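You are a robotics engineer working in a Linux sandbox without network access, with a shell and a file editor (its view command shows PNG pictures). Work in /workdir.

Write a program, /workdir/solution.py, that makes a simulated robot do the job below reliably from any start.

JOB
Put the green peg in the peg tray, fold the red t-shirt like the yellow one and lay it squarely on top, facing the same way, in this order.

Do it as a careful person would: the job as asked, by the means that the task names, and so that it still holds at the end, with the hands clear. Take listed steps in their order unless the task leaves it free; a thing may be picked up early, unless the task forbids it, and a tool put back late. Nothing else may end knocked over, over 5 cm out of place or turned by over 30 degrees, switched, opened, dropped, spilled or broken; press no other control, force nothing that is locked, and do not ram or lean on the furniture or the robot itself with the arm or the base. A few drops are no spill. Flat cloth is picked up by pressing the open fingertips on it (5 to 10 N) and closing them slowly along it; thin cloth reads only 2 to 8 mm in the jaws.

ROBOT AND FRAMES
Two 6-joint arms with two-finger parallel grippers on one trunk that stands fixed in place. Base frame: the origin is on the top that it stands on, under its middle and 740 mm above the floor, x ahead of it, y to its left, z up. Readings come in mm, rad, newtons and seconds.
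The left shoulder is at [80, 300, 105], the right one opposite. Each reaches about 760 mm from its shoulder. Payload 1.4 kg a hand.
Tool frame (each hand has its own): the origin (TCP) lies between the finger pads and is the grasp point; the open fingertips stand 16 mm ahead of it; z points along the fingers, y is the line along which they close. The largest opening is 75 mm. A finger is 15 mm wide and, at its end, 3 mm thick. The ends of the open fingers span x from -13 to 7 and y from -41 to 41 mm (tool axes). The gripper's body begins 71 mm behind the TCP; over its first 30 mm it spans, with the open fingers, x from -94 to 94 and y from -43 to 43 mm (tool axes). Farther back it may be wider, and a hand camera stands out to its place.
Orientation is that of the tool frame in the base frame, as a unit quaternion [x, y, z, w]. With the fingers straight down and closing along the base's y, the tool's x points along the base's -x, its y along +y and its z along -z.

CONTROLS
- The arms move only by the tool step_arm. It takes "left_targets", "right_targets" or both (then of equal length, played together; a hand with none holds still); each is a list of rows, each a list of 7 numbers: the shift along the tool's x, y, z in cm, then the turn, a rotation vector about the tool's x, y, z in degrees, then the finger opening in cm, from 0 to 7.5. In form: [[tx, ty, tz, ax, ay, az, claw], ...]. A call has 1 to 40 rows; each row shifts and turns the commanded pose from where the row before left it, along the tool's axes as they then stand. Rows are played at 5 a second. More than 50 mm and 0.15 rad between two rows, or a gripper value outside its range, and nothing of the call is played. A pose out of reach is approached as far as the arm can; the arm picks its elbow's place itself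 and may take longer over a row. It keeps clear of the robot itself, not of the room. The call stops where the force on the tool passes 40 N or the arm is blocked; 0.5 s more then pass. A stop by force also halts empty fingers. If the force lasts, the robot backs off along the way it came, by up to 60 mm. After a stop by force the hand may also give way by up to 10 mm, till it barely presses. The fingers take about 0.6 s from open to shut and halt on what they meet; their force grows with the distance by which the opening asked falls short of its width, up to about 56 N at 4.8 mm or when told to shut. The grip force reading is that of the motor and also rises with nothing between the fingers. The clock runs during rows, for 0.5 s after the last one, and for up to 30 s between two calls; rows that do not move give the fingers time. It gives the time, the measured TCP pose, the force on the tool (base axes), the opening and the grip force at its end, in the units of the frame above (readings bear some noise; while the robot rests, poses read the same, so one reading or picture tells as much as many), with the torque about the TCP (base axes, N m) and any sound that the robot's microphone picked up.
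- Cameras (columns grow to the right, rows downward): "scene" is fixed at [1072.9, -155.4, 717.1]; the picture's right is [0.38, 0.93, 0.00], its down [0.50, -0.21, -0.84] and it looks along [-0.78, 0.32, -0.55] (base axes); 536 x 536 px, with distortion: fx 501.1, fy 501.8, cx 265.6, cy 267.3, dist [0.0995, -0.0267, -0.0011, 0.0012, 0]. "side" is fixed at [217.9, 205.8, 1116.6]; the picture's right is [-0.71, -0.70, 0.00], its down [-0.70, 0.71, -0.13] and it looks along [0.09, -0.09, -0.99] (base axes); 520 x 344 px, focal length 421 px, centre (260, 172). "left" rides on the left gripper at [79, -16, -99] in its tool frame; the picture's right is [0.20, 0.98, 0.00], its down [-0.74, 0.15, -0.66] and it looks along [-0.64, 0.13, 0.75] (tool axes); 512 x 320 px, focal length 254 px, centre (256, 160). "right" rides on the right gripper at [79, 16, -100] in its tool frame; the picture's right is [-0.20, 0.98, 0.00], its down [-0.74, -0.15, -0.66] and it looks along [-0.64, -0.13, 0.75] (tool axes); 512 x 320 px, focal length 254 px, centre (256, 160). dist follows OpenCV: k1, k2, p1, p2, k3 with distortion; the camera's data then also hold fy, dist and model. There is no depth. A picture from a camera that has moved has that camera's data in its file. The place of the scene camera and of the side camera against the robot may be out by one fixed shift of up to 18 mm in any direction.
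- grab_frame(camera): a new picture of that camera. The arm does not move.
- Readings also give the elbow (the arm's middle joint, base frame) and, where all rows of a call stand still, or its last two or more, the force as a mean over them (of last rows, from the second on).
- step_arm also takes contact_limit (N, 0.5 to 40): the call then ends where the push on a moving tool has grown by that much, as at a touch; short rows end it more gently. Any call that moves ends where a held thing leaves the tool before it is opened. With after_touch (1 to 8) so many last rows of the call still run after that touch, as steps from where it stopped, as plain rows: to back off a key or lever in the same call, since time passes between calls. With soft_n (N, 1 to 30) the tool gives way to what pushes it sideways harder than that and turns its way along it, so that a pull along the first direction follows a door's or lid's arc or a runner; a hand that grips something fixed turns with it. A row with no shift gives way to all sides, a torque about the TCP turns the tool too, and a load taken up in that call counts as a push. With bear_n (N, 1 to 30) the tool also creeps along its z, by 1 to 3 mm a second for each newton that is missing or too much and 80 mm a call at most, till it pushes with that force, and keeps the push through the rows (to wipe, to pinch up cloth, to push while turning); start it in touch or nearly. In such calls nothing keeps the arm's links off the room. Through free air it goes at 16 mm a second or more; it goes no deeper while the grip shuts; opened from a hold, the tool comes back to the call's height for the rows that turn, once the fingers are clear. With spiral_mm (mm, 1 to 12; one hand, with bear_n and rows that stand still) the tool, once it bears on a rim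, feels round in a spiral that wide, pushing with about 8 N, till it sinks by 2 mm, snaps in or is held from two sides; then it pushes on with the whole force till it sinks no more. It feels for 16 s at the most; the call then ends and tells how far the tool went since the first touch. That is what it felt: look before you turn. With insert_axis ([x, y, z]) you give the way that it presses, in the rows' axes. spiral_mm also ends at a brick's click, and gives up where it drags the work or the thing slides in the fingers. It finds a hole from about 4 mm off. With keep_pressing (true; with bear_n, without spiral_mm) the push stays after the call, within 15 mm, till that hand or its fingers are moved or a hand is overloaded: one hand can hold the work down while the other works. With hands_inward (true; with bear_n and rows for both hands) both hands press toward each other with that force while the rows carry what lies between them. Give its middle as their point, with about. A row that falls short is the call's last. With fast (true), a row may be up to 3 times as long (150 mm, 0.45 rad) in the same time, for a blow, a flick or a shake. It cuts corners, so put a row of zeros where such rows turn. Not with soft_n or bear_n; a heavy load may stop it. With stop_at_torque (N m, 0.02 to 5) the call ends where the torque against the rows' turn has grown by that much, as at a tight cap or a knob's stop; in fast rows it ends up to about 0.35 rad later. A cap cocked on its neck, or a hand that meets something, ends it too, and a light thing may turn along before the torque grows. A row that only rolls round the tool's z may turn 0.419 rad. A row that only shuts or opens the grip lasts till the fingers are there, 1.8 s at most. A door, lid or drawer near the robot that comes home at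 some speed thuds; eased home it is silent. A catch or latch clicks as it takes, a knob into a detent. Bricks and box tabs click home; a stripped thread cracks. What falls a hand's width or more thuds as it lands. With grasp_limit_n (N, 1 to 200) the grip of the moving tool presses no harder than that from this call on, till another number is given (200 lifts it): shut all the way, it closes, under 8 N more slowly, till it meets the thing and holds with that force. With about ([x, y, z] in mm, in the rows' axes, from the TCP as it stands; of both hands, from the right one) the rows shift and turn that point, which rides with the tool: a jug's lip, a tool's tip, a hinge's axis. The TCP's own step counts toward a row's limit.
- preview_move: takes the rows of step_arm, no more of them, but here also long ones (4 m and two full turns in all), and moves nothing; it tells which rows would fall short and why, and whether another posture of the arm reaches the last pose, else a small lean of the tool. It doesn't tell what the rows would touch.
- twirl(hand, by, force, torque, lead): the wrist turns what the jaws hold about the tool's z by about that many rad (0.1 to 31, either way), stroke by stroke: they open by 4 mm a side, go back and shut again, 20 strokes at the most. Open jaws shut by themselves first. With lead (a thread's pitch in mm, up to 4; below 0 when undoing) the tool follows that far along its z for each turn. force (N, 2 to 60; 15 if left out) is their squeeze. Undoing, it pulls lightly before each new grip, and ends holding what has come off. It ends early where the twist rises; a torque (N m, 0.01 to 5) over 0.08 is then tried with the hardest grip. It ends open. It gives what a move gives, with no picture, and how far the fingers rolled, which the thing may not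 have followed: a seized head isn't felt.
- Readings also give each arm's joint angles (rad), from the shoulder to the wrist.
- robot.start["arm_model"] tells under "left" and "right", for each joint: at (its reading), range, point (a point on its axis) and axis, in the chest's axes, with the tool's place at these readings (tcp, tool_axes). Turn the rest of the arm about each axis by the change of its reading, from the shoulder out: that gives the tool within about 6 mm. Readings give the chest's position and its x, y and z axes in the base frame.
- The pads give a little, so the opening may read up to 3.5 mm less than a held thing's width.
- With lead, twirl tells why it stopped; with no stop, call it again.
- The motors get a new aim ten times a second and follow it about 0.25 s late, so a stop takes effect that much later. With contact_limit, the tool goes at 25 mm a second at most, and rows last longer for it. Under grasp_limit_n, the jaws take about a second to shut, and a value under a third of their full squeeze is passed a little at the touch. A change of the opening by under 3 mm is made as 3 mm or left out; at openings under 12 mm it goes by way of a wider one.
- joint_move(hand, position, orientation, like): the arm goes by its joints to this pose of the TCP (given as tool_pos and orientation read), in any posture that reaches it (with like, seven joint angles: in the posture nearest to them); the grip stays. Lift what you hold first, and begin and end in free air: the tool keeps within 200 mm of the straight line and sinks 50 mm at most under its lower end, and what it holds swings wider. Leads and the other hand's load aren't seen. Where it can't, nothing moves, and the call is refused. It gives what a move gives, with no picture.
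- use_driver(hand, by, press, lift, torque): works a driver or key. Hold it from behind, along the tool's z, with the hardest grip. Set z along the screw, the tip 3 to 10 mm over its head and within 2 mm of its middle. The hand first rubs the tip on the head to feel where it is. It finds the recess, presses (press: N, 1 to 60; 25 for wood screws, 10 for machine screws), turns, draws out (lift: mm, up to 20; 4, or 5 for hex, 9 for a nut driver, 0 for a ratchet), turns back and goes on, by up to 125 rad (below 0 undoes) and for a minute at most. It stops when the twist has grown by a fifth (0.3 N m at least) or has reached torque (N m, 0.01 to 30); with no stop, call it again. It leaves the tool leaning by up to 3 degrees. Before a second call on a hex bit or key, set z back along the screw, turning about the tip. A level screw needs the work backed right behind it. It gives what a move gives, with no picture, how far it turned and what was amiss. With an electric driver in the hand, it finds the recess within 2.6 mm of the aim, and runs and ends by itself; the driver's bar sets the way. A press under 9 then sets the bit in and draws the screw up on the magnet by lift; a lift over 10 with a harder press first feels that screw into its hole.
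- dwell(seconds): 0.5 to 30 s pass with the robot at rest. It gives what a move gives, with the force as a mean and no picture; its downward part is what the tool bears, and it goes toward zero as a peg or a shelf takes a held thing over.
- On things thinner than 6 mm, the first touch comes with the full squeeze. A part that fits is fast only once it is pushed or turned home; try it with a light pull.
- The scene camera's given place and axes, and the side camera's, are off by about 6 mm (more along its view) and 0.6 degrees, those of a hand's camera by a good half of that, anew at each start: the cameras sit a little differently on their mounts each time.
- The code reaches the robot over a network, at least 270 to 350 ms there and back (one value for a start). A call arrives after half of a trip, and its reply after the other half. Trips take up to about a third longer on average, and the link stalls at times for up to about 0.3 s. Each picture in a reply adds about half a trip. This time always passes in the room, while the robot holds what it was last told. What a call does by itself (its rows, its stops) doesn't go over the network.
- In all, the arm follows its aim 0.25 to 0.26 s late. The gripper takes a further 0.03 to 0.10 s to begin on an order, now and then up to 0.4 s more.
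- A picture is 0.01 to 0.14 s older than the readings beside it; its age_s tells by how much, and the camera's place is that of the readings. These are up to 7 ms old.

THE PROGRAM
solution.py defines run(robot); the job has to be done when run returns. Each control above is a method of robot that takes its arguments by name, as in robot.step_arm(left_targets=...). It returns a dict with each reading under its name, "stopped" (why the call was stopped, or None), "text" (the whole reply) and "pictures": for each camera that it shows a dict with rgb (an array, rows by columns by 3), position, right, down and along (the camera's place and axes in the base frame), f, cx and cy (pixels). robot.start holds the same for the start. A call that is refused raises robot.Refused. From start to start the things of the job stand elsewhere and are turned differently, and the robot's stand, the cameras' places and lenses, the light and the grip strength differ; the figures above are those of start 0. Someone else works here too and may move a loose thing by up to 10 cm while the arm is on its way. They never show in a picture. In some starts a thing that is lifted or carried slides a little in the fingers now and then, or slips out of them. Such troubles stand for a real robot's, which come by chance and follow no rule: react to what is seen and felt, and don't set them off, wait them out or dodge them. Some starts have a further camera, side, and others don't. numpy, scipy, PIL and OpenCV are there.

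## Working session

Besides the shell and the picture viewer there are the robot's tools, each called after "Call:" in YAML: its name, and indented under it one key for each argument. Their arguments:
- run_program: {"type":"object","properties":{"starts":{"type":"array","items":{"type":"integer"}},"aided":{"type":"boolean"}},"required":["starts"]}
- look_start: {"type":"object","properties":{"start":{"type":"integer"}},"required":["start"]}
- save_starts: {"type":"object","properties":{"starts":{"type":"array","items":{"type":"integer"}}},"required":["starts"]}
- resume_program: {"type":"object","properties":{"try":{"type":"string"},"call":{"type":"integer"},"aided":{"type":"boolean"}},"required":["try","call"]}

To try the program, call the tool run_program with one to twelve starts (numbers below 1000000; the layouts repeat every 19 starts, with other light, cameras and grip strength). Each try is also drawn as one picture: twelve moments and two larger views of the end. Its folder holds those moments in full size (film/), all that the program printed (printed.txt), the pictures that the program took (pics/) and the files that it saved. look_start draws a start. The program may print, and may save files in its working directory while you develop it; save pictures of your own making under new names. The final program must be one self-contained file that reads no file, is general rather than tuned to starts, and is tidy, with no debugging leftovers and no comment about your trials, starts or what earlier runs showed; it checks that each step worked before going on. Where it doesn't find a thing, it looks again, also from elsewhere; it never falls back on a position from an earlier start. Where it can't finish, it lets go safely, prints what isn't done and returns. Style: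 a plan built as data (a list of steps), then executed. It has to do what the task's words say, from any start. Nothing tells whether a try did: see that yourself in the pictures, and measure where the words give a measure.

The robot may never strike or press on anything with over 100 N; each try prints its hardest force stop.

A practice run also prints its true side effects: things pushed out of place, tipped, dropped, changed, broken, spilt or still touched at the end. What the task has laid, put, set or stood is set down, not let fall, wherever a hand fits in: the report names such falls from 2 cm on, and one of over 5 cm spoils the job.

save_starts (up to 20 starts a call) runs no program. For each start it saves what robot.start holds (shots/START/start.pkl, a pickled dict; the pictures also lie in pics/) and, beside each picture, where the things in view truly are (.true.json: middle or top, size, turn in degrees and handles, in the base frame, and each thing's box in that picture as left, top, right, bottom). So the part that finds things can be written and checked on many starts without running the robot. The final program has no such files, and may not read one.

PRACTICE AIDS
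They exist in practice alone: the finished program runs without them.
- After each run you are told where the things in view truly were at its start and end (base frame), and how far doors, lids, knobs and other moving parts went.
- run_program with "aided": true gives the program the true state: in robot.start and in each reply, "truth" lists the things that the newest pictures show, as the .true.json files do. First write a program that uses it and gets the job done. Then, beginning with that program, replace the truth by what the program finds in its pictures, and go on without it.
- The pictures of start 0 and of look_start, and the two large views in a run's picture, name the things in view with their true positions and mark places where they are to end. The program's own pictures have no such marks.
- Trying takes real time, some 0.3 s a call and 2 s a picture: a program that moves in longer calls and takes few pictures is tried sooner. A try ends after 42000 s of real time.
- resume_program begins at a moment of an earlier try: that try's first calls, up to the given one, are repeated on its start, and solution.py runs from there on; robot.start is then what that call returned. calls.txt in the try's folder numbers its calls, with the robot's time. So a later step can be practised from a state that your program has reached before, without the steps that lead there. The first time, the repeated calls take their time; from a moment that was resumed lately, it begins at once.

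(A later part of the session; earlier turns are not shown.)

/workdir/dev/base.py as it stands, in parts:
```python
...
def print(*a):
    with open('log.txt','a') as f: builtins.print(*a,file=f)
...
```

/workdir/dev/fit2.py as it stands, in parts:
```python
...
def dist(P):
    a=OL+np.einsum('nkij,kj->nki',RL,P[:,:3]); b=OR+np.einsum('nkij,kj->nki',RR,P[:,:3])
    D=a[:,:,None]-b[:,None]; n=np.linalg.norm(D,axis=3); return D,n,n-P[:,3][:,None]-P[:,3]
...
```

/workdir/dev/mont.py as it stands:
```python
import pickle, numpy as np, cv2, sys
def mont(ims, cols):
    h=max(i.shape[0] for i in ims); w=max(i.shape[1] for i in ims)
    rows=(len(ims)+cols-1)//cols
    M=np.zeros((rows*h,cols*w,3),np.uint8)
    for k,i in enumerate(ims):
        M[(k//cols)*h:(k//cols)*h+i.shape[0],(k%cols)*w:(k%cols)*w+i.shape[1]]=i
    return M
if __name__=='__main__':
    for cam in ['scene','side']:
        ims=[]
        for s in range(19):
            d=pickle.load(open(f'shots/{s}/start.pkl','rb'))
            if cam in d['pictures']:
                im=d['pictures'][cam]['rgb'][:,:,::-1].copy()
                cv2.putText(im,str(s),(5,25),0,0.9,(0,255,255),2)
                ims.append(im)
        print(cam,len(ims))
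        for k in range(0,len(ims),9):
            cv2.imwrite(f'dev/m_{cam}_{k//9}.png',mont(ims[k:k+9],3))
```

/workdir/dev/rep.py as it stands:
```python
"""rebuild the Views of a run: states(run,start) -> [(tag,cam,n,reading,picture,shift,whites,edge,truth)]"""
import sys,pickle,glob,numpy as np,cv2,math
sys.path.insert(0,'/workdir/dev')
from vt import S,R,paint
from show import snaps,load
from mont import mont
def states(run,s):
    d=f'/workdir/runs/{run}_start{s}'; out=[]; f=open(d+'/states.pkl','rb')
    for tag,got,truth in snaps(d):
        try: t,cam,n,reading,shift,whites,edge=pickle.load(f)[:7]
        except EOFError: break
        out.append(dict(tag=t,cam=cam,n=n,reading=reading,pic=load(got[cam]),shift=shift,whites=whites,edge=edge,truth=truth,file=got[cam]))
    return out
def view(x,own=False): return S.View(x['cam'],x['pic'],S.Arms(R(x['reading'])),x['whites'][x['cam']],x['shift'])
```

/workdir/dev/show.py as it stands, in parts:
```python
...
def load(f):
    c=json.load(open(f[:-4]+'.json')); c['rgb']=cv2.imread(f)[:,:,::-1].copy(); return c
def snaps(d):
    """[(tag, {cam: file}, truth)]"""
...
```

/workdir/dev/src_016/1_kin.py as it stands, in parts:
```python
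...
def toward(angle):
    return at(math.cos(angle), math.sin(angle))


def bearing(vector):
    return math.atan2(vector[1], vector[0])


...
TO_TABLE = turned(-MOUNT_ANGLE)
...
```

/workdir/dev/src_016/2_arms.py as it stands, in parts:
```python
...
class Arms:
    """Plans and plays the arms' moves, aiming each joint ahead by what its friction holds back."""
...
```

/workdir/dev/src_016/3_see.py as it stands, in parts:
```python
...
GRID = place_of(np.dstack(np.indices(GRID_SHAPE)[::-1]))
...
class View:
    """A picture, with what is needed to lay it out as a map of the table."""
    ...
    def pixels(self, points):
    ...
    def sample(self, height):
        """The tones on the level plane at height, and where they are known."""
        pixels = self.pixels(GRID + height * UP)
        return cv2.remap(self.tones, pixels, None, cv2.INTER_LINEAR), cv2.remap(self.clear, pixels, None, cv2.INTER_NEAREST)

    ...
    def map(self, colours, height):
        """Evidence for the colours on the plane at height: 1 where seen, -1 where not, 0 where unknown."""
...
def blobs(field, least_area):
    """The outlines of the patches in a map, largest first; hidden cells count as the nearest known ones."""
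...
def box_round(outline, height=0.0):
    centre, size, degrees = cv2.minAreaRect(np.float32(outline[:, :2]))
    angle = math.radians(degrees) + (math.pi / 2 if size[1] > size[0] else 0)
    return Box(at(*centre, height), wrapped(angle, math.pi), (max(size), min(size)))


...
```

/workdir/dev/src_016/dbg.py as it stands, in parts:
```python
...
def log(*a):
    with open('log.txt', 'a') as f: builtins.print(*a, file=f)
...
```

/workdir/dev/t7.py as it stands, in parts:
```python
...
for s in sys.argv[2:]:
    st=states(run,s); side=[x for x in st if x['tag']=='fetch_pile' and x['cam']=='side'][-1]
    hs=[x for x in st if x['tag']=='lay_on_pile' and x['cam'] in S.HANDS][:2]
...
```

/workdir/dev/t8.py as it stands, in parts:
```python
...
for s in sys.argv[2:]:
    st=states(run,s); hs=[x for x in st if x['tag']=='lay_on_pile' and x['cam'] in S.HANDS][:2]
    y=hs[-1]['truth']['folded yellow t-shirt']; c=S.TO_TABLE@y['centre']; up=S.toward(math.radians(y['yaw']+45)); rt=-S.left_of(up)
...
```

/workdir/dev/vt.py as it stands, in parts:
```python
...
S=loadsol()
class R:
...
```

View /workdir/dev/o.png

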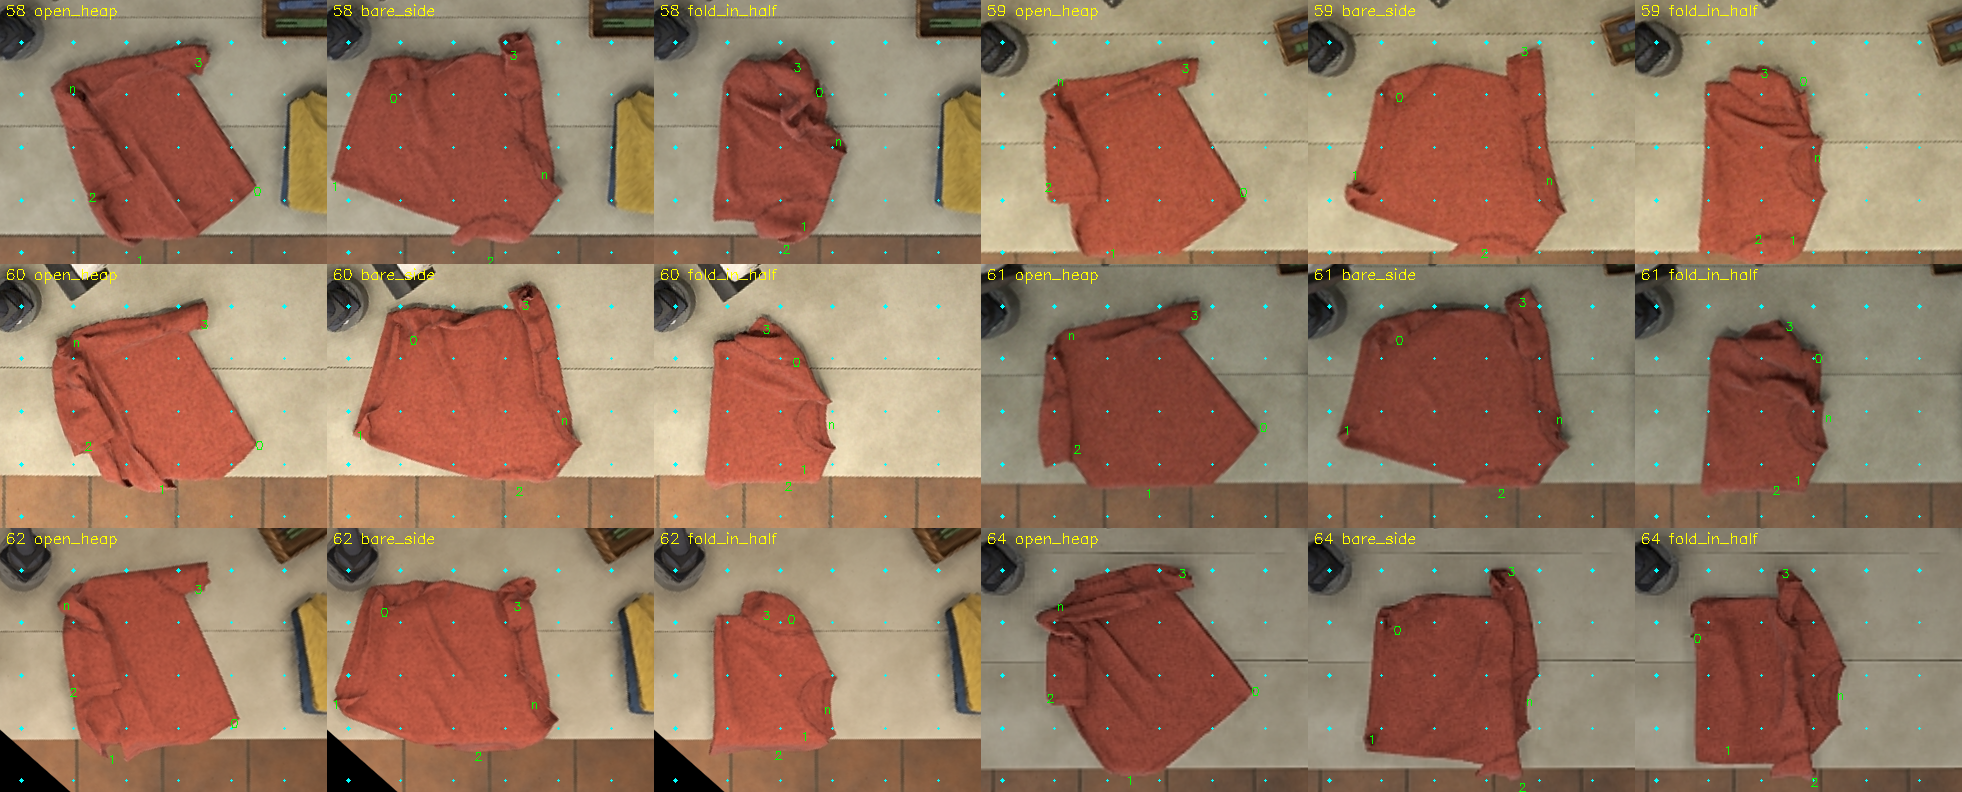

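```bash
cd /workdir; cat > dev/bstats.py <<'E'
import sys,re; sys.path.insert(0,'/workdir/dev')
from rep import *
for d in sorted(glob.glob('/workdir/runs/01[1-9]_start*')+glob.glob('/workdir/runs/02*_start*')):
    run,s=d.split('/')[-1].split('_start')
    if sys.argv[1:] and run not in sys.argv[1:]: continue
    try: t=open(d+'/log.txt').read()
    except: continue
    if '== bare_side' not in t: continue
    a=t.split('== bare_side')[0]; b=t.split('== bare_side')[-1].split('\n==')[0]
    m=re.search(r"pinch \{'right': \(array\(\[([^\]]*)\]\).*?'left': \(array\(\[([^\]]*)\]",b)
    tr=re.findall(r"truth (\[\[.*?\]\]) neck (\[.*?\]) open ([\d.]+)",b); ta=re.findall(r"truth (\[\[.*?\]\]) neck (\[.*?\]) open ([\d.]+)",a)
    if not m or not tr: continue
    r,l=(np.array(eval('['+g+']')) for g in m.groups()); c=np.array(eval(tr[-1][0])); n=np.array(eval(tr[-1][1])); ca=np.array(eval(ta[-1][0]))
    print(run,'%4s'%s,'span %3.0f'%np.linalg.norm(r-l),'A 0-3 %3.0f'%np.linalg.norm(ca[0]-ca[3]),'Aopen',ta[-1][2],'B 0-3 %3.0f 1-n %3.0f'%(np.linalg.norm(c[0]-c[3]),np.linalg.norm(c[1]-n)),'open',tr[-1][2])
E
python3 dev/bstats.py | sort -k4,4n | awk '{printf "%s%s", $0, (NR%2? "   |   ":"\n")}'
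```

```text
015    7 span 176 A 0-3 258 Aopen 0.6 B 0-3 269 1-n 307 open 0.59   |   015   17 span 229 A 0-3 246 Aopen 0.71 B 0-3 238 1-n 363 open 0.75
016   63 span 230 A 0-3 249 Aopen 0.72 B 0-3 223 1-n 348 open 0.75   |   016   68 span 230 A 0-3 252 Aopen 0.68 B 0-3 258 1-n 332 open 0.76
016   64 span 231 A 0-3 265 Aopen 0.73 B 0-3 246 1-n 308 open 0.66   |   015    4 span 235 A 0-3 256 Aopen 0.7 B 0-3 215 1-n 373 open 0.74
012   15 span 237 A 0-3 261 Aopen 0.73 B 0-3 207 1-n 395 open 0.77   |   015    9 span 237 A 0-3 265 Aopen 0.7 B 0-3 258 1-n 357 open 0.77
015   15 span 237 A 0-3 264 Aopen 0.72 B 0-3 215 1-n 403 open 0.77   |   015    8 span 238 A 0-3 248 Aopen 0.71 B 0-3 237 1-n 377 open 0.74
012    4 span 239 A 0-3 260 Aopen 0.68 B 0-3 232 1-n 400 open 0.79   |   012    9 span 239 A 0-3 256 Aopen 0.72 B 0-3 240 1-n 397 open 0.81
015   12 span 239 A 0-3 254 Aopen 0.68 B 0-3 247 1-n 336 open 0.75   |   016   61 span 239 A 0-3 250 Aopen 0.72 B 0-3 245 1-n 404 open 0.8
016   66 span 239 A 0-3 257 Aopen 0.69 B 0-3 234 1-n 371 open 0.76   |   012    2 span 241 A 0-3 261 Aopen 0.67 B 0-3 250 1-n 325 open 0.77
012    8 span 241 A 0-3 254 Aopen 0.72 B 0-3 228 1-n 380 open 0.76   |   011    4 span 242 A 0-3 268 Aopen 0.7 B 0-3 234 1-n 404 open 0.81
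016   71 span 242 A 0-3 267 Aopen 0.68 B 0-3 260 1-n 411 open 0.81   |   012    0 span 244 A 0-3 279 Aopen 0.73 B 0-3 263 1-n 368 open 0.8
011    2 span 245 A 0-3 257 Aopen 0.68 B 0-3 249 1-n 399 open 0.83   |   012    1 span 245 A 0-3 269 Aopen 0.68 B 0-3 248 1-n 347 open 0.76
015    0 span 245 A 0-3 264 Aopen 0.7 B 0-3 234 1-n 392 open 0.8   |   016   67 span 246 A 0-3 262 Aopen 0.7 B 0-3 225 1-n 384 open 0.78
016   58 span 247 A 0-3 268 Aopen 0.66 B 0-3 243 1-n 399 open 0.8   |   016   60 span 247 A 0-3 252 Aopen 0.65 B 0-3 225 1-n 389 open 0.78
011   18 span 248 A 0-3 259 Aopen 0.68 B 0-3 231 1-n 379 open 0.78   |   015    1 span 248 A 0-3 256 Aopen 0.67 B 0-3 256 1-n 314 open 0.71
015    2 span 248 A 0-3 276 Aopen 0.63 B 0-3 255 1-n 331 open 0.77   |   016   59 span 248 A 0-3 259 Aopen 0.69 B 0-3 254 1-n 368 open 0.78
011   12 span 249 A 0-3 249 Aopen 0.67 B 0-3 221 1-n 375 open 0.81   |   012   13 span 250 A 0-3 275 Aopen 0.7 B 0-3 231 1-n 412 open 0.82
011    9 span 251 A 0-3 259 Aopen 0.76 B 0-3 214 1-n 404 open 0.79   |   014    2 span 251 A 0-3 275 Aopen 0.66 B 0-3 255 1-n 362 open 0.8
012   12 span 252 A 0-3 273 Aopen 0.69 B 0-3 249 1-n 360 open 0.79   |   012   16 span 252 A 0-3 281 Aopen 0.79 B 0-3 229 1-n 442 open 0.85
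016   57 span 252 A 0-3 271 Aopen 0.73 B 0-3 235 1-n 389 open 0.81   |   011    1 span 253 A 0-3 274 Aopen 0.67 B 0-3 250 1-n 434 open 0.83
012    7 span 253 A 0-3 273 Aopen 0.65 B 0-3 243 1-n 301 open 0.69   |   014   13 span 253 A 0-3 277 Aopen 0.68 B 0-3 226 1-n 406 open 0.78
015    5 span 257 A 0-3 282 Aopen 0.67 B 0-3 273 1-n 421 open 0.78   |   011    0 span 259 A 0-3 284 Aopen 0.7 B 0-3 262 1-n 433 open 0.83
015   13 span 260 A 0-3 275 Aopen 0.68 B 0-3 227 1-n 422 open 0.78   |   012    5 span 261 A 0-3 270 Aopen 0.65 B 0-3 248 1-n 412 open 0.78
016   62 span 261 A 0-3 264 Aopen 0.62 B 0-3 253 1-n 377 open 0.73   |   011   14 span 262 A 0-3 273 Aopen 0.68 B 0-3 243 1-n 404 open 0.84
011   16 span 264 A 0-3 272 Aopen 0.79 B 0-3 275 1-n 383 open 0.8   |   011   13 span 271 A 0-3 273 Aopen 0.68 B 0-3 282 1-n 356 open 0.68
011    5 span 274 A 0-3 278 Aopen 0.62 B 0-3 262 1-n 394 open 0.79   |   
```

```bash
cd /workdir; cat > dev/t9.py <<'E'
"""maps at the lay pinch: side | right | left"""
import sys,re; sys.path.insert(0,'/workdir/dev')
from rep import *
run=sys.argv[1]; ims=[]
for s in sys.argv[2:]:
    st=states(run,s); side=[x for x in st if x['tag']=='fetch_pile' and x['cam']=='side'][-1]
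    hs=[x for x in st if x['tag']=='lay_on_pile' and x['cam'] in S.HANDS][2:4]
    t=open(f'/workdir/runs/{run}_start{s}/log.txt').read().split('== lay_on_pile')[1]
    num=lambda g:np.array([float(a) for a in g.replace(',',' ').split()])
    neck=num(re.search(r'collar \[.*?\] -> \(array\(\[(.*?)\]',t)[1]); ms=re.findall(r'miss (\w+) \[(.*?)\] -> \[(.*?)\]',t)[2:4]
    B,A=np.meshgrid(np.arange(-60,-400,-1.),np.arange(40,370,1.),indexing='ij'); P=np.dstack([A,B,0*A+6]); px=lambda p:(int(p[0]-40),int(-60-p[1]))
    for x,m in zip([side]+hs,[None]+ms):
        sh=num(m[2]) if m else np.zeros(3)
        v=view(x); im=cv2.remap(v.picture['rgb'][:,:,::-1].copy(),v.pixels(P+sh),None,cv2.INTER_CUBIC); im=np.uint8(np.clip(im*(190/np.percentile(im,90)),0,255))
        if not m: o=S.blobs(v.map(['red'],6),8000)[0]
        for p in o[::6]: cv2.circle(im,px(p),1,(255,255,0),-1)
        for a in np.linspace(-1.3,1.3,9): cv2.circle(im,px(neck-57*S.toward(a)),1,(0,255,0),-1)
        for mm in ms: cv2.circle(im,px(num(mm[1])),3,(255,0,0),-1)
        cv2.putText(im,s+x['cam'],(5,15),0,0.5,(0,255,255),1); ims.append(im)
cv2.imwrite('/workdir/dev/o.png',mont(ims,6))
E
python3 dev/t9.py 016 58 61 63 67 68 57 66 71
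```

```text
(no output)
```

View /workdir/dev/o.png

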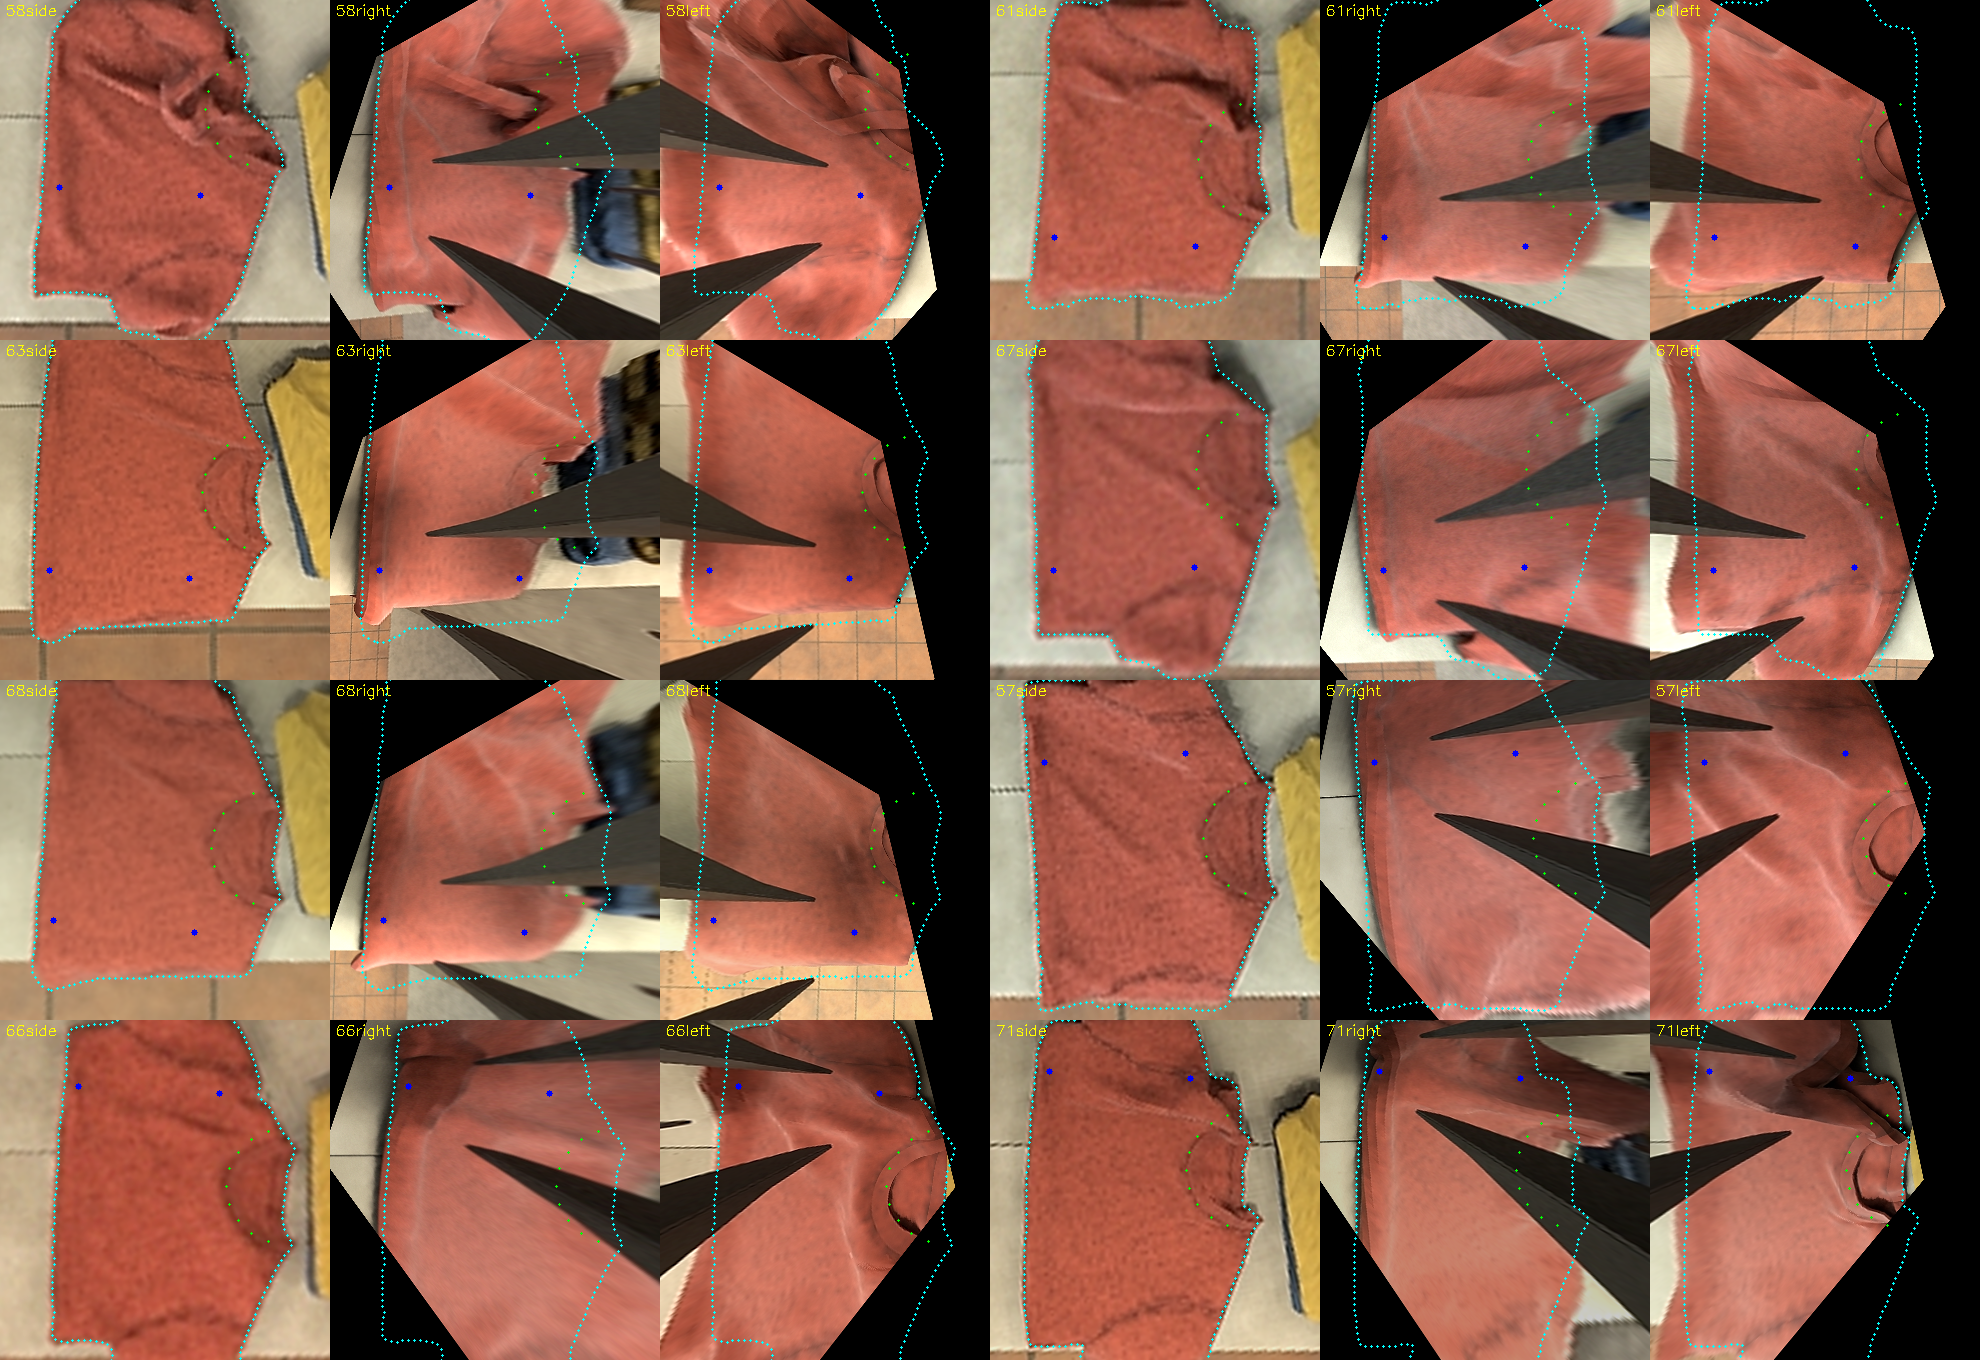

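```bash
cd /workdir; cat > dev/t10.py <<'E'
import sys,re; sys.path.insert(0,'/workdir/dev')
from rep import *
for run in ('015','016'):
  for d in sorted(glob.glob(f'/workdir/runs/{run}_start*')):
    s=d.split('start')[1]; out={}
    for x in states(run,s):
        if x['cam']=='scene' or x['tag'] not in ('put_peg','open_heap') or x['edge'] is None: continue
        if x['cam']=='side' and x['tag']!='put_peg': continue
        v=view(x); m=v.map(['red'],3); band=(S.GRID[...,1]<x['edge']-45)&(S.GRID[...,1]>x['edge']-110)&(m!=0)
        t,k=v.sample(3); a,b,_=np.moveaxis(t-v.white,-1,0); hue=np.degrees(np.arctan2(b,a)); sat=np.hypot(a,b); fl=band&(sat>0.2); cl=(m>0.9)&(S.GRID[...,1]>x['edge']+20)
        if fl.sum()>300: out[x['cam']]='%3d%% floor hue %3.0f..%3.0f sat %.2f'%(100*(m[band]>0).mean(),*np.percentile(hue[fl],[3,50]),np.median(sat[fl]))+(' cloth %3.0f..%3.0f'%tuple(np.percentile(hue[cl],[50,97])) if cl.sum()>500 else '')
    print(run,s,out.get('side'),'|',out.get('right'))
E
python3 dev/t10.py; grep -l "SETBACK" runs/01[3-6]*/log.txt | while read f; do echo $f $(grep -h -B0 "SETBACK" $f | cut -c1-90 | head -3); done
```

```text
015 0   0% floor hue  20.. 26 sat 0.26 cloth   5.. 10 |   0% floor hue  21.. 26 sat 0.24 cloth   5.. 11
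015 1   1% floor hue  21.. 28 sat 0.26 cloth   6.. 13 | None
015 12   0% floor hue  21.. 27 sat 0.25 cloth   4..  6 |   0% floor hue  21.. 28 sat 0.25 cloth   5..  9
015 13   0% floor hue  27.. 34 sat 0.25 cloth   7.. 11 | None
015 15   0% floor hue  20.. 27 sat 0.26 cloth   6.. 14 |   0% floor hue  22.. 30 sat 0.27 cloth   6.. 13
015 17   0% floor hue  23.. 29 sat 0.26 cloth   6.. 11 |   0% floor hue  27.. 32 sat 0.24 cloth   7.. 16
015 2   0% floor hue  27.. 33 sat 0.26 cloth   6.. 13 | None
015 4   0% floor hue  23.. 30 sat 0.26 cloth   6.. 10 |   0% floor hue  30.. 33 sat 0.25 cloth   5..  9
015 5   0% floor hue  21.. 27 sat 0.25 cloth   5..  9 |   0% floor hue  25.. 32 sat 0.23 cloth   6.. 15
015 7   0% floor hue  23.. 28 sat 0.26 cloth   6.. 10 |   0% floor hue  22.. 29 sat 0.25 cloth   5..  9
015 8   0% floor hue  24.. 29 sat 0.25 cloth   5..  7 |   0% floor hue  27.. 30 sat 0.22 cloth   5..  9
015 9   0% floor hue  26.. 32 sat 0.27 cloth   7.. 13 |   0% floor hue  29.. 34 sat 0.25 cloth   6.. 11
016 57   0% floor hue  19.. 26 sat 0.25 cloth   5.. 11 |   0% floor hue  23.. 28 sat 0.24 cloth   6.. 11
016 58   0% floor hue  20.. 26 sat 0.26 cloth   5.. 11 | None
016 59   0% floor hue  27.. 34 sat 0.27 cloth   8.. 15 | None
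016 60   0% floor hue  25.. 32 sat 0.26 cloth   7.. 13 |   0% floor hue  27.. 33 sat 0.24 cloth   6.. 13
016 61   3% floor hue  19.. 26 sat 0.26 cloth   5.. 11 |   0% floor hue  27.. 31 sat 0.26 cloth   5.. 10
016 62   0% floor hue  24.. 30 sat 0.28 cloth   5..  7 | None
016 63   0% floor hue  28.. 34 sat 0.27 cloth   7.. 14 | None
016 64   0% floor hue  23.. 28 sat 0.25 cloth   5.. 10 |   0% floor hue  22.. 29 sat 0.25 cloth   5.. 10
016 66   0% floor hue  19.. 27 sat 0.25 cloth   5.. 11 |   0% floor hue  22.. 26 sat 0.26 cloth   5.. 11
016 67   0% floor hue  21.. 27 sat 0.26 cloth   5.. 10 |   0% floor hue  21.. 27 sat 0.24 cloth   6.. 12
016 68   0% floor hue  28.. 33 sat 0.24 cloth   7.. 11 | None
016 71   0% floor hue  24.. 31 sat 0.25 cloth   6.. 16 | None
runs/013_start11/log.txt SETBACK stopped in row 5 (left hand): the arm was blocked (hand on something outside);
runs/013_start14/log.txt SETBACK stopped in row 5 (left hand): the arm was blocked (hand on something outside);
runs/013_start2/log.txt SETBACK stopped in row 4 (left hand): the arm was blocked (hand on something outside);
runs/013_start7/log.txt SETBACK stopped in row 4 (left hand): the arm was blocked (hand on something outside);
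runs/013_start8/log.txt SETBACK stopped in row 5 (left hand): the arm was blocked (hand on something outside);
runs/014_start13/log.txt SETBACK stopped in row 9 (left hand): the force on the tool passed its limit at 40 N (t
runs/015_start12/log.txt SETBACK stopped in row 14 (left hand): the arm was blocked; the commanded pose is now t
runs/015_start2/log.txt SETBACK stopped in row 13 (left hand): the arm was blocked; the commanded pose is now t -- SETBACK stopped in row 13 (left hand): the arm was blocked; the commanded pose is now t
runs/015_start7/log.txt SETBACK stopped in row 3 (right hand): the arm was blocked (arm near the robot's body); -- SETBACK stopped in row 5 (left hand): the held thing left the tool; the commanded pose
runs/015_start9/log.txt SETBACK stopped in row 5 (left hand): the force on the tool passed its limit at 40 N (t -- SETBACK stopped in row 5 (left hand): the force on the tool passed its limit at 40 N (t
runs/016_start64/log.txt SETBACK stopped in row 17 (left hand): the arm was blocked (hand on something outside);
```

```bash
cd /workdir; cat > dev/t11.py <<'E'
import sys,re; sys.path.insert(0,'/workdir/dev')
from rep import *
from show import snaps
for d in sorted(glob.glob('/workdir/runs/01[0-9]_start*')):
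    try: sn=snaps(d)
    except Exception as e: continue
    sn=[x for x in sn if x[0]=='put_peg']
    if not sn: continue
    seq=[(list(x[1])[0],{n:tuple((S.TO_TABLE@x[2][n]['centre']).round().astype(int)[:3].tolist()) for n in ('green peg','peg tray','folded yellow t-shirt','red t-shirt') if n in x[2]}) for x in sn]
    ch=[]
    for (c0,a),(c1,b) in zip(seq,seq[1:]):
        for n in a:
            if n in b and math.dist(a[n],b[n])>12 and not (n=='green peg' and (b[n][2]>12 or a[n][2]>12)): ch.append((c1,n,a[n],b[n]))
    t=open(d+'/log.txt').read().split('== ')
    sb=[l[:110] for p in t if p.startswith('put_peg') for l in p.split('\n') if 'SETBACK' in l or 'left the tool' in l]
    if ch or sb: print(d.split('/')[-1],ch,sb)
E
python3 dev/t11.py; cut -c1-250 runs/016_start64/log.txt | grep -B6 -A8 SETBACK; cut -c1-200 runs/016_start58/log.txt | sed -n '/== put_peg/,/== open_heap/p'
```

```text
010_start12 [] ['   SETBACK the green thing is not where it was', '   SETBACK the green thing is not where it was']
010_start3 [] ['   SETBACK the green thing is not where it was']
010_start5 [] ['   SETBACK the green thing is not where it was', '   SETBACK the green thing is not where it was', '   SETBACK the green thing is not where it was']
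010_start6 [('side', 'green peg', (33, -237, 8), (-32, -303, 8))] ['   SETBACK the peg is not between the fingers']
010_start8 [] ['   SETBACK the green thing is not where it was', '   SETBACK the green thing is not where it was', '   SETBACK the green thing is not where it was']
011_start10 [('side', 'green peg', (-9, -286, 8), (-87, -288, 8))] ['   SETBACK the peg is not between the fingers', '   SETBACK nothing green of the right size is in view', '   SETBACK nothing green of the right size is in view']
011_start13 [('left', 'green peg', (148, -238, 8), (156, -182, 8)), ('side', 'green peg', (156, -182, 8), (162, -141, 8))] ['   SETBACK the peg is not between the fingers']
== fetch_pile 0 call 44
   STANCE fetch_pile left [ 750.  -226.2   42. ] tilt 43 off 1 slant 0.0
[129.0s real 2713] fetch_pile rows 19  
     left at [ 748.9 -226.9   92.3] err [-1.2 -0.7  5.3] jerr [-0.5 -1.   0.9 -0.5  1.3 -0. ] tilt 47 open 0.0 F [-10.1  -0.8  -2.1]
[133.7s real 2727] fetch_pile rows 17 stopped in row 17 (left hand): the arm was blocked (hand on something outside); the commanded pose is now the measured one ['stops so far: 1', 'stopped in row 17 (left hand): the arm was blocked (hand on somethin
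     left at [ 751.9 -222.5   36.9] err [ 33.  -22.5  59.1] jerr [-0.  -3.2 -2.1 -6.4  0.6  0.3] tilt 42 open 0.0 F [-0.3  0.6  3.5]
   SETBACK stopped in row 17 (left hand): the arm was blocked (hand on something outside); the commanded pose is now the measured one
[135.8s real 2737] fetch_pile rows 6  ['stops so far: 1']
     left at [ 752.6 -221.1  104.7] err [  0.7   1.4 -10.3] jerr [ 0.2  1.6 -1.4  1.2 -0.2  0.1] tilt 47 open 40.1 F [-0.6 -1.9 -2.6]
     right at [-136.2 -533.5  242.6] err [-0.1  1.8  2.9] jerr [-0.  -1.3  0.8 -0.7  0.   0. ] tilt 45 open 40.1 F [ 1.6 -0.3  3.3]
[139.8s real 2746] fetch_pile rows 16  ['stops so far: 1']
     left at [474.1 307.7 242.1] err [-3.4  1.4  9.1] jerr [-0.9 -0.6 -1.3  0.8  2.4 -0.6] tilt 46 open 40.1 F [ 0.7 -0.2  3. ]
     right at [-129.9 -536.7  238.8] err [ 5.5  0.4 -6.8] jerr [ 0.5  0.2  1.1 -0.5  0.6  1.3] tilt 45 open 40.1 F [-0.6  1.7 -2.4]
   truth [[78, -131, 4], [137, -344, 2], [302, -404, -56], [247, -6, 1]] neck [350, -238, 2] open 0.58 top 39.0 
== fetch_pile 1 call 49
== put_peg 0 call 0
[3.3s real 12] put_peg rows 12  
     left at [476.5 313.2 238.2] err [-0.9  6.8  5.2] jerr [ 0.1 -0.7  0.2 -1.3  1.6  0.7] tilt 47 open 75.0 F [ 0.5 -0.2  2.7]
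     right at [-142.9 -539.6  251.4] err [-7.5 -2.5  5.8] jerr [ 0.2 -0.7  0.1 -1.  -2.6 -0.6] tilt 47 open 75.0 F [1.  0.9 3.1]
   truth [[337, -132, 1], [272, -149, 1], [232, -161, 5], [414, -103, 1]] neck [214, -118, 1] open 0.24 top 73.0 
   box ('brown', 'blue', 'green') Box(centre=array([532.,  52.,  30.]), angle=np.float64(0.0), size=(152.0, 86.0))
   pile [ 590. -204.   42.] 85 true []
   box ['green'] Box(centre=array([   4., -268.,   12.]), angle=np.float64(-0.5394941188805458), size=(101.15298461914062, 21.0074405670166))
[12.5s real 38] put_peg rows 37  
     left at [   8.4 -277.7   71.8] err [-7.6 -2.5  5.8] jerr [-0.1 -1.1  0.7 -1.9 -1.3 -0.1] tilt 11 open 72.0 F [-1.8 10.4 -2.8]
   again ['green'] (array([  0., -18.,   0.]), -2)
[14.9s real 48] put_peg rows 4  
     left at [  -2.6 -290.9   40.2] err [-6.6 -4.9  6.2] jerr [-0.1 -1.   0.7 -2.2 -0.6 -0.3] tilt 9 open 48.4 F [-2.2  6.3  0. ]
[16.3s real 52] put_peg rows 3  
     left at [   2.3 -283.5   26.6] err [-1.7  2.5  2.6] jerr [-0.1 -0.5  0.3  0.2 -0.7 -0.1] tilt 6 open 48.4 F [-1.7  7.1 -1.3]
[19.7s real 65] put_peg rows 4  
     left at [  -0.2 -289.9    6.8] err [-4.2 -3.9  2.8] jerr [-0.  -0.4  0.2 -1.1 -0.2  0.7] tilt 5 open 15.4 F [-3.3 11.  -0.1]
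[28.3s real 105] put_peg rows 38  
     left at [511.6 -30.6 102. ] err [ 4.6 -4.6 -3. ] jerr [ 0.2  0.7 -0.2 -1.2 -0.7 -0.5] tilt 1 open 15.3 F [5.5 0.1 1.2]
   again ('brown', 'blue') (array([-2., -4.,  0.]), 0)
[30.6s real 115] put_peg rows 4  
     left at [538.6  20.   63.5] err [ 5.   3.  -6.5] jerr [ 0.1  1.3 -0.3 -0.6  1.2  0.2] tilt 1 open 15.3 F [ 1.3 -0.1  2.6]
[31.9s real 120] put_peg rows 2  
     left at [535.7  14.4  46.9] err [ 2.1 -2.6 -1.1] jerr [-0.2  0.6 -0.5 -0.2 -0.1  0.1] tilt 0 open 15.3 F [5.1 2.3 0.3]
[33.0s real 124] put_peg rows 1  
     left at [534.8  15.5  38.6] err [ 1.2 -1.5  0.6] jerr [ 0.2 -0.1 -0.1 -0.2 -0.5 -0. ] tilt 1 open 15.3 F [ 4.9  1.  -0.1]
[35.9s real 133] put_peg rows 9  
     left at [536.5  19.3  58.8] err [ 2.9  2.3 -1.2] jerr [-0.2  0.5 -0.4  0.   1.5 -0.3] tilt 1 open 26.8 F [-0.1  0.5 -2.8]
[38.7s real 141] put_peg rows 9  
     left at [476.8 303.7 235.5] err [-0.6 -2.7  2.6] jerr [-0.3 -0.7  0.   0.1 -0.3  0.2] tilt 46 open 26.8 F [ 2.5 -0.4  3. ]
     right at [-132.3 -534.5  240.9] err [ 3.2  2.6 -4.7] jerr [ 0.  -0.   0.6  0.3  0.9  0.9] tilt 44 open 75.0 F [-0.3  1.8 -4. ]
   truth [[337, -132, 1], [272, -149, 1], [232, -161, 5], [414, -103, 1]] neck [214, -118, 1] open 0.24 top 73.0 
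   box ('brown', 'blue', 'green') Box(centre=array([532.,  34.,  30.]), angle=np.float64(0.0), size=(152.0, 86.0))
   pile [ 590. -220.   42.] 85 true [([592, -218, 31], 86.0), ([593, -221, 10], 83.0)]
== make_room 0 call 15
== open_heap 0 call 15
```

Call:
save_starts:
  starts: [500001,612345,734567,856789,978901,123457,234569,345671,456783,567895,678907,789019,890121,901233,99991,88883,77773,66667,55559,44449]

```text
shots/500001: start.pkl, pics/000_scene.true.json, pics/000_right.true.json, pics/000_left.true.json, pics/000_side.true.json
shots/612345: start.pkl, pics/000_scene.true.json, pics/000_right.true.json, pics/000_left.true.json, pics/000_side.true.json
shots/734567: start.pkl, pics/000_scene.true.json, pics/000_right.true.json, pics/000_left.true.json, pics/000_side.true.json
shots/856789: start.pkl, pics/000_scene.true.json, pics/000_right.true.json, pics/000_left.true.json, pics/000_side.true.json
shots/978901: start.pkl, pics/000_scene.true.json, pics/000_right.true.json, pics/000_left.true.json, pics/000_side.true.json
shots/123457: start.pkl, pics/000_scene.true.json, pics/000_right.true.json, pics/000_left.true.json, pics/000_side.true.json
shots/234569: start.pkl, pics/000_scene.true.json, pics/000_right.true.json, pics/000_left.true.json, pics/000_side.true.json
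shots/345671: start.pkl, pics/000_scene.true.json, pics/000_right.true.json, pics/000_left.true.json, pics/000_side.true.json
shots/456783: start.pkl, pics/000_scene.true.json, pics/000_right.true.json, pics/000_left.true.json, pics/000_side.true.json
shots/567895: start.pkl, pics/000_scene.true.json, pics/000_right.true.json, pics/000_left.true.json, pics/000_side.true.json
shots/678907: start.pkl, pics/000_scene.true.json, pics/000_right.true.json, pics/000_left.true.json, pics/000_side.true.json
shots/789019: start.pkl, pics/000_scene.true.json, pics/000_right.true.json, pics/000_left.true.json, pics/000_side.true.json
shots/890121: start.pkl, pics/000_scene.true.json, pics/000_right.true.json, pics/000_left.true.json, pics/000_side.true.json
shots/901233: start.pkl, pics/000_scene.true.json, pics/000_right.true.json, pics/000_left.true.json, pics/000_side.true.json
shots/99991: start.pkl, pics/000_scene.true.json, pics/000_right.true.json, pics/000_left.true.json, pics/000_side.true.json
shots/88883: start.pkl, pics/000_scene.true.json, pics/000_right.true.json, pics/000_left.true.json, pics/000_side.true.json
shots/77773: start.pkl, pics/000_scene.true.json, pics/000_right.true.json, pics/000_left.true.json, pics/000_side.true.json
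shots/66667: start.pkl, pics/000_scene.true.json, pics/000_right.true.json, pics/000_left.true.json, pics/000_side.true.json
shots/55559: start.pkl, pics/000_scene.true.json, pics/000_right.true.json, pics/000_left.true.json, pics/000_side.true.json
shots/44449: start.pkl, pics/000_scene.true.json, pics/000_right.true.json, pics/000_left.true.json, pics/000_side.true.json
```

```bash
cd /workdir; cat > dev/t12.py <<'E'
import sys; sys.path.insert(0,'/workdir/dev')
from vt import *
rows=[]
for d in glob.glob('/workdir/shots/*/start.pkl'):
    s=int(d.split('/')[-2]); st=pickle.load(open(d,'rb')); a=S.Arms(R(st)); v=S.View('scene',st['pictures']['scene'],a)
    e=-332 if s%19 in (3,4,5,6,8,11,13) else -382
    P=S.GRID[(S.GRID[...,0]>0)&(S.GRID[...,0]<520)&(S.GRID[...,1]>e)&(S.GRID[...,1]<-20)][::50]; px=v.pixels(P); h,w=v.clear.shape
    cov=((px>=0)&(px<(w,h))).all(1).mean(); rows.append((round(cov,2),s,'side' in st['pictures'],v.position.round().astype(int).tolist()))
rows.sort(); print(len(rows),'with side',sum(r[2] for r in rows)); print([(float(r[0]),r[1]) for r in rows]); print([r[3] for r in rows[-12:]])
E
python3 dev/t12.py
```

```text
79 with side 79
[(0.96, 26), (0.96, 33), (0.96, 123457), (0.97, 31), (0.97, 1040), (0.99, 4), (0.99, 17), (0.99, 1043), (0.99, 1057), (0.99, 734567), (1.0, 0), (1.0, 1), (1.0, 2), (1.0, 3), (1.0, 5), (1.0, 6), (1.0, 7), (1.0, 8), (1.0, 9), (1.0, 10), (1.0, 11), (1.0, 12), (1.0, 13), (1.0, 14), (1.0, 15), (1.0, 16), (1.0, 18), (1.0, 19), (1.0, 20), (1.0, 21), (1.0, 22), (1.0, 23), (1.0, 24), (1.0, 25), (1.0, 27), (1.0, 28), (1.0, 29), (1.0, 30), (1.0, 32), (1.0, 34), (1.0, 35), (1.0, 36), (1.0, 37), (1.0, 38), (1.0, 1039), (1.0, 1041), (1.0, 1042), (1.0, 1044), (1.0, 1045), (1.0, 1046), (1.0, 1047), (1.0, 1048), (1.0, 1049), (1.0,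 1050), (1.0, 1051), (1.0, 1052), (1.0, 1053), (1.0, 1054), (1.0, 1055), (1.0, 1056), (1.0, 1058), (1.0, 44449), (1.0, 55559), (1.0, 66667), (1.0, 77773), (1.0, 88883), (1.0, 99991), (1.0, 234569), (1.0, 345671), (1.0, 456783), (1.0, 500001), (1.0, 567895), (1.0, 612345), (1.0, 678907), (1.0, 789019), (1.0, 856789), (1.0, 890121), (1.0, 901233), (1.0, 978901)]
[[800, -782, 633], [926, -541, 1212], [938, -506, 727], [916, -173, 763], [867, 316, 713], [744, -480, 861], [1011, -539, 1193], [562, -978, 695], [923, -315, 881], [737, -813, 732], [503, -998, 689], [941, -506, 683]]
```

```bash
cd /workdir; grep -h "again ('brown'" runs/01[2-6]*/log.txt | sed 's/.*array(\[//; s/\]).*//' | python3 -c "
import sys,numpy as np
a=np.array([eval(l) for l in sys.stdin]); print(len(a),a.mean(0),a.std(0),np.abs(a).max(0))"
cat > dev/t13.py <<'E'
import sys,re; sys.path.insert(0,'/workdir/dev')
from rep import *
from vt import S
at,unit,left_of,stretch,line_through,farthest=S.at,S.unit,S.left_of,S.stretch,S.line_through,S.farthest
def out(x,h=3):
    v=view(x); f=np.where(S.GRID[...,1]<x['edge'],np.float32(-1),v.map(['red'],h)); return S.blobs(f,8000)[0]
area=lambda o:cv2.contourArea(np.float32(o[:,:2]))/1000
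for run in sys.argv[1:]:
  for d in sorted(glob.glob(f'/workdir/runs/{run}_start*')):
    s=d.split('start')[1]; st=[x for x in states(run,s) if x['cam']=='side']; last=lambda t:([x for x in st if x['tag']==t] or [None])[-1]
    line=f'{run} {s:>3}'
    for t in ('put_peg','open_heap'):
        if last(t): line+=' %s %3.0f'%(t[:4],area(out(last(t))))
    if last('bare_side'):
        o=out(last('bare_side')); corner=farthest(o,at(-1,-0.8)); seam,al=line_through(stretch(o,corner,-40,-190)); hem,hd=line_through(stretch(o,corner,40,190))
        up=unit(al-left_of(hd)); neck=farthest(o[np.abs((o-seam)@left_of(up)-110)<40],up)
        line+=' B area %3.0f len %3.0f hemlen %3.0f up %3.0f square %3.0f'%(area(o),(neck-corner)@up,abs((neck-hem)@left_of(hd)),math.degrees(S.bearing(up)),math.degrees(math.acos(al@hd)))
    if run>='016' and last('fold_in_half'):
        o=out(last('fold_in_half'),8); b=S.box_round(o); line+=' T area %3.0f u %3.0f..%3.0f'%(area(o),o[:,0].min(),o[:,0].max())
    print(line)
E
python3 dev/t13.py 012 015 016; grep -h "pile \[" runs/016_start{68,63,64,59}/log.txt | cut -c1-120
```

```text
48 [ 4.5   -1.875  0.   ] [12.20314167  8.81670999  0.        ] [28. 20.  0.]
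012   0 put_  34 open 104 B area 117 len 378 hemlen 390 up -10 square  89
012   1 put_  34 open  98 B area 113 len 368 hemlen 383 up -18 square  91
012  12 put_  33 open  99 B area 114 len 392 hemlen 389 up -11 square  90
012  13 put_  33 open 100 B area 121 len 416 hemlen 422 up -14 square  92
012  15 put_  34 open 105 B area 112 len 404 hemlen 411 up -16 square  88
012  16 put_  34 open 115 B area 126 len 417 hemlen 425 up -16 square  89
012   2 put_  34 open  96 B area 111 len 370 hemlen 382 up -13 square  90
012   4 put_  33 open  96 B area 113 len 411 hemlen 418 up -17 square  89
012   5 put_  33 open  94 B area 115 len 413 hemlen 428 up -27 square  89
012   7 put_  34 open  97 B area 102 len 343 hemlen 346 up -14 square  92
012   8 put_  35 open 103 B area 112 len 389 hemlen 397 up -21 square  93
012   9 put_  34 open 104 B area 119 len 411 hemlen 425 up -12 square  92
015   0 put_  34 open 101 B area 116 len 413 hemlen 417 up -11 square  89
015   1 put_  34 open  97 B area 104 len 369 hemlen 381 up -17 square 100
015  12 put_  33 open  97 B area 109 len 372 hemlen 382 up -16 square  95
015  13 put_  33 open  97 B area 113 len 411 hemlen 419 up -20 square  91
015  15 put_  34 open 103 B area 113 len 393 hemlen 396 up -15 square  89
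015  17 put_  35 open 102 B area 111 len 386 hemlen 399 up -17 square  91
015   2 put_  34 open  90 B area 111 len 364 hemlen 387 up -14 square  95
015   4 put_  33 open  98 B area 105 len 391 hemlen 391 up -21 square  91
015   5 put_  33 open  94 B area 115 len 421 hemlen 432 up -18 square  92
015   7 put_  34 open  89 B area  87 len 345 hemlen 343 up  -8 square  75
015   8 put_  35 open 100 B area 109 len 363 hemlen 378 up -15 square  95
015   9 put_  34 open 101 B area 114 len 388 hemlen 399 up -13 square  91
016  57 put_  34 open 106 B area 120 len 410 hemlen 411 up  -6 square  88 T area  73 u  74..324
016  58 put_  34 open  95 B area 117 len 412 hemlen 423 up -20 square  93 T area  65 u  74..322
016  59 put_  34 open 101 B area 115 len 391 hemlen 398 up -17 square  92 T area  69 u  76..312
016  60 put_  34 open  91 B area 112 len 410 hemlen 415 up -17 square  92 T area  56 u  68..312
016  61 put_  34 open 103 B area 117 len 414 hemlen 423 up -15 square  93 T area  60 u  82..318
016  62 put_  35 open  86 B area 105 len 395 hemlen 416 up -17 square  90 T area  53 u  80..310
016  63 put_  35 open 103 B area 107 len 372 hemlen 387 up -16 square  93 T area  63 u  72..308
016  64 put_  34 open 105 B area  94 len 299 hemlen 304 up  -5 square  90 T area  83 u  82..372
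016  66 put_  33 open  99 B area 110 len 385 hemlen 389 up -13 square  92 T area  72 u  92..334
016  67 put_  33 open  99 B area 111 len 392 hemlen 402 up -16 square  87 T area  70 u  80..326
016  68 put_  34 open  97 B area 111 len 370 hemlen 389 up -19 square  93 T area  65 u  74..322
016  71 put_  35 open  98 B area 119 len 398 hemlen 433 up -17 square  90 T area  69 u  74..308
   pile [ 804. -156.   42.] 101 true []
   pile [ 782. -174.   42.] 101 true [([781, -161, 31], 96.0), ([774, -161, 10], 94.0)]
   pile [ 420. -176.   42.] 95 true [([781, -161, 31], 96.0), ([774, -161, 10], 94.0)]
   pile [ 612. -178.   42.] 94 true [([431, -165, 31], 96.0), ([424, -165, 10], 93.0)]
   pile [ 726. -196.   42.] 86 true [([431, -165, 31], 96.0), ([424, -165, 10], 93.0)]
   pile [ 764. -182.   42.] 95 true [([431, -165, 31], 96.0), ([424, -165, 10], 93.0)]
   pile [ 778. -154.   42.] 101 true []
   pile [ 778. -168.   42.] 101 true [([765, -165, 31], 98.0), ([757, -165, 10], 95.0)]
   pile [ 414. -168.   42.] 106 true [([765, -165, 31], 98.0), ([757, -165, 10], 95.0)]
   pile [ 620. -172.   42.] 100 true [([404, -170, 31], 103.0), ([396, -171, 10], 100.0)]
   pile [ 806. -178.   42.] 92 true [([404, -170, 31], 103.0), ([396, -171, 10], 100.0)]
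   pile [ 754. -214.   42.] 95 true []
   pile [ 770. -222.   42.] 95 true [([758, -219, 31], 97.0), ([750, -218, 10], 95.0)]
   pile [ 438. -232.   42.] 106 true [([758, -219, 31], 97.0), ([750, -218, 10], 95.0)]
   pile [ 634. -272.   42.] 97 true [([422, -227, 31], 101.0), ([413, -228, 10], 98.0)]
   pile [ 796. -174.   42.] 100 true [([422, -227, 31], 101.0), ([413, -228, 10], 98.0)]
   pile [ 724. -234.   42.] 95 true []
   pile [ 716. -218.   42.] 95 true [([717, -221, 31], 95.0), ([711, -220, 10], 92.0)]
   pile [ 424. -214.   42.] 98 true [([717, -221, 31], 95.0), ([711, -220, 10], 92.0)]
   pile [ 578. -220.   42.] 87 true [([429, -214, 31], 100.0), ([422, -214, 10], 97.0)]
   pile [ 720. -222.   42.] 86 true [([429, -214, 31], 100.0), ([422, -214, 10], 97.0)]
```

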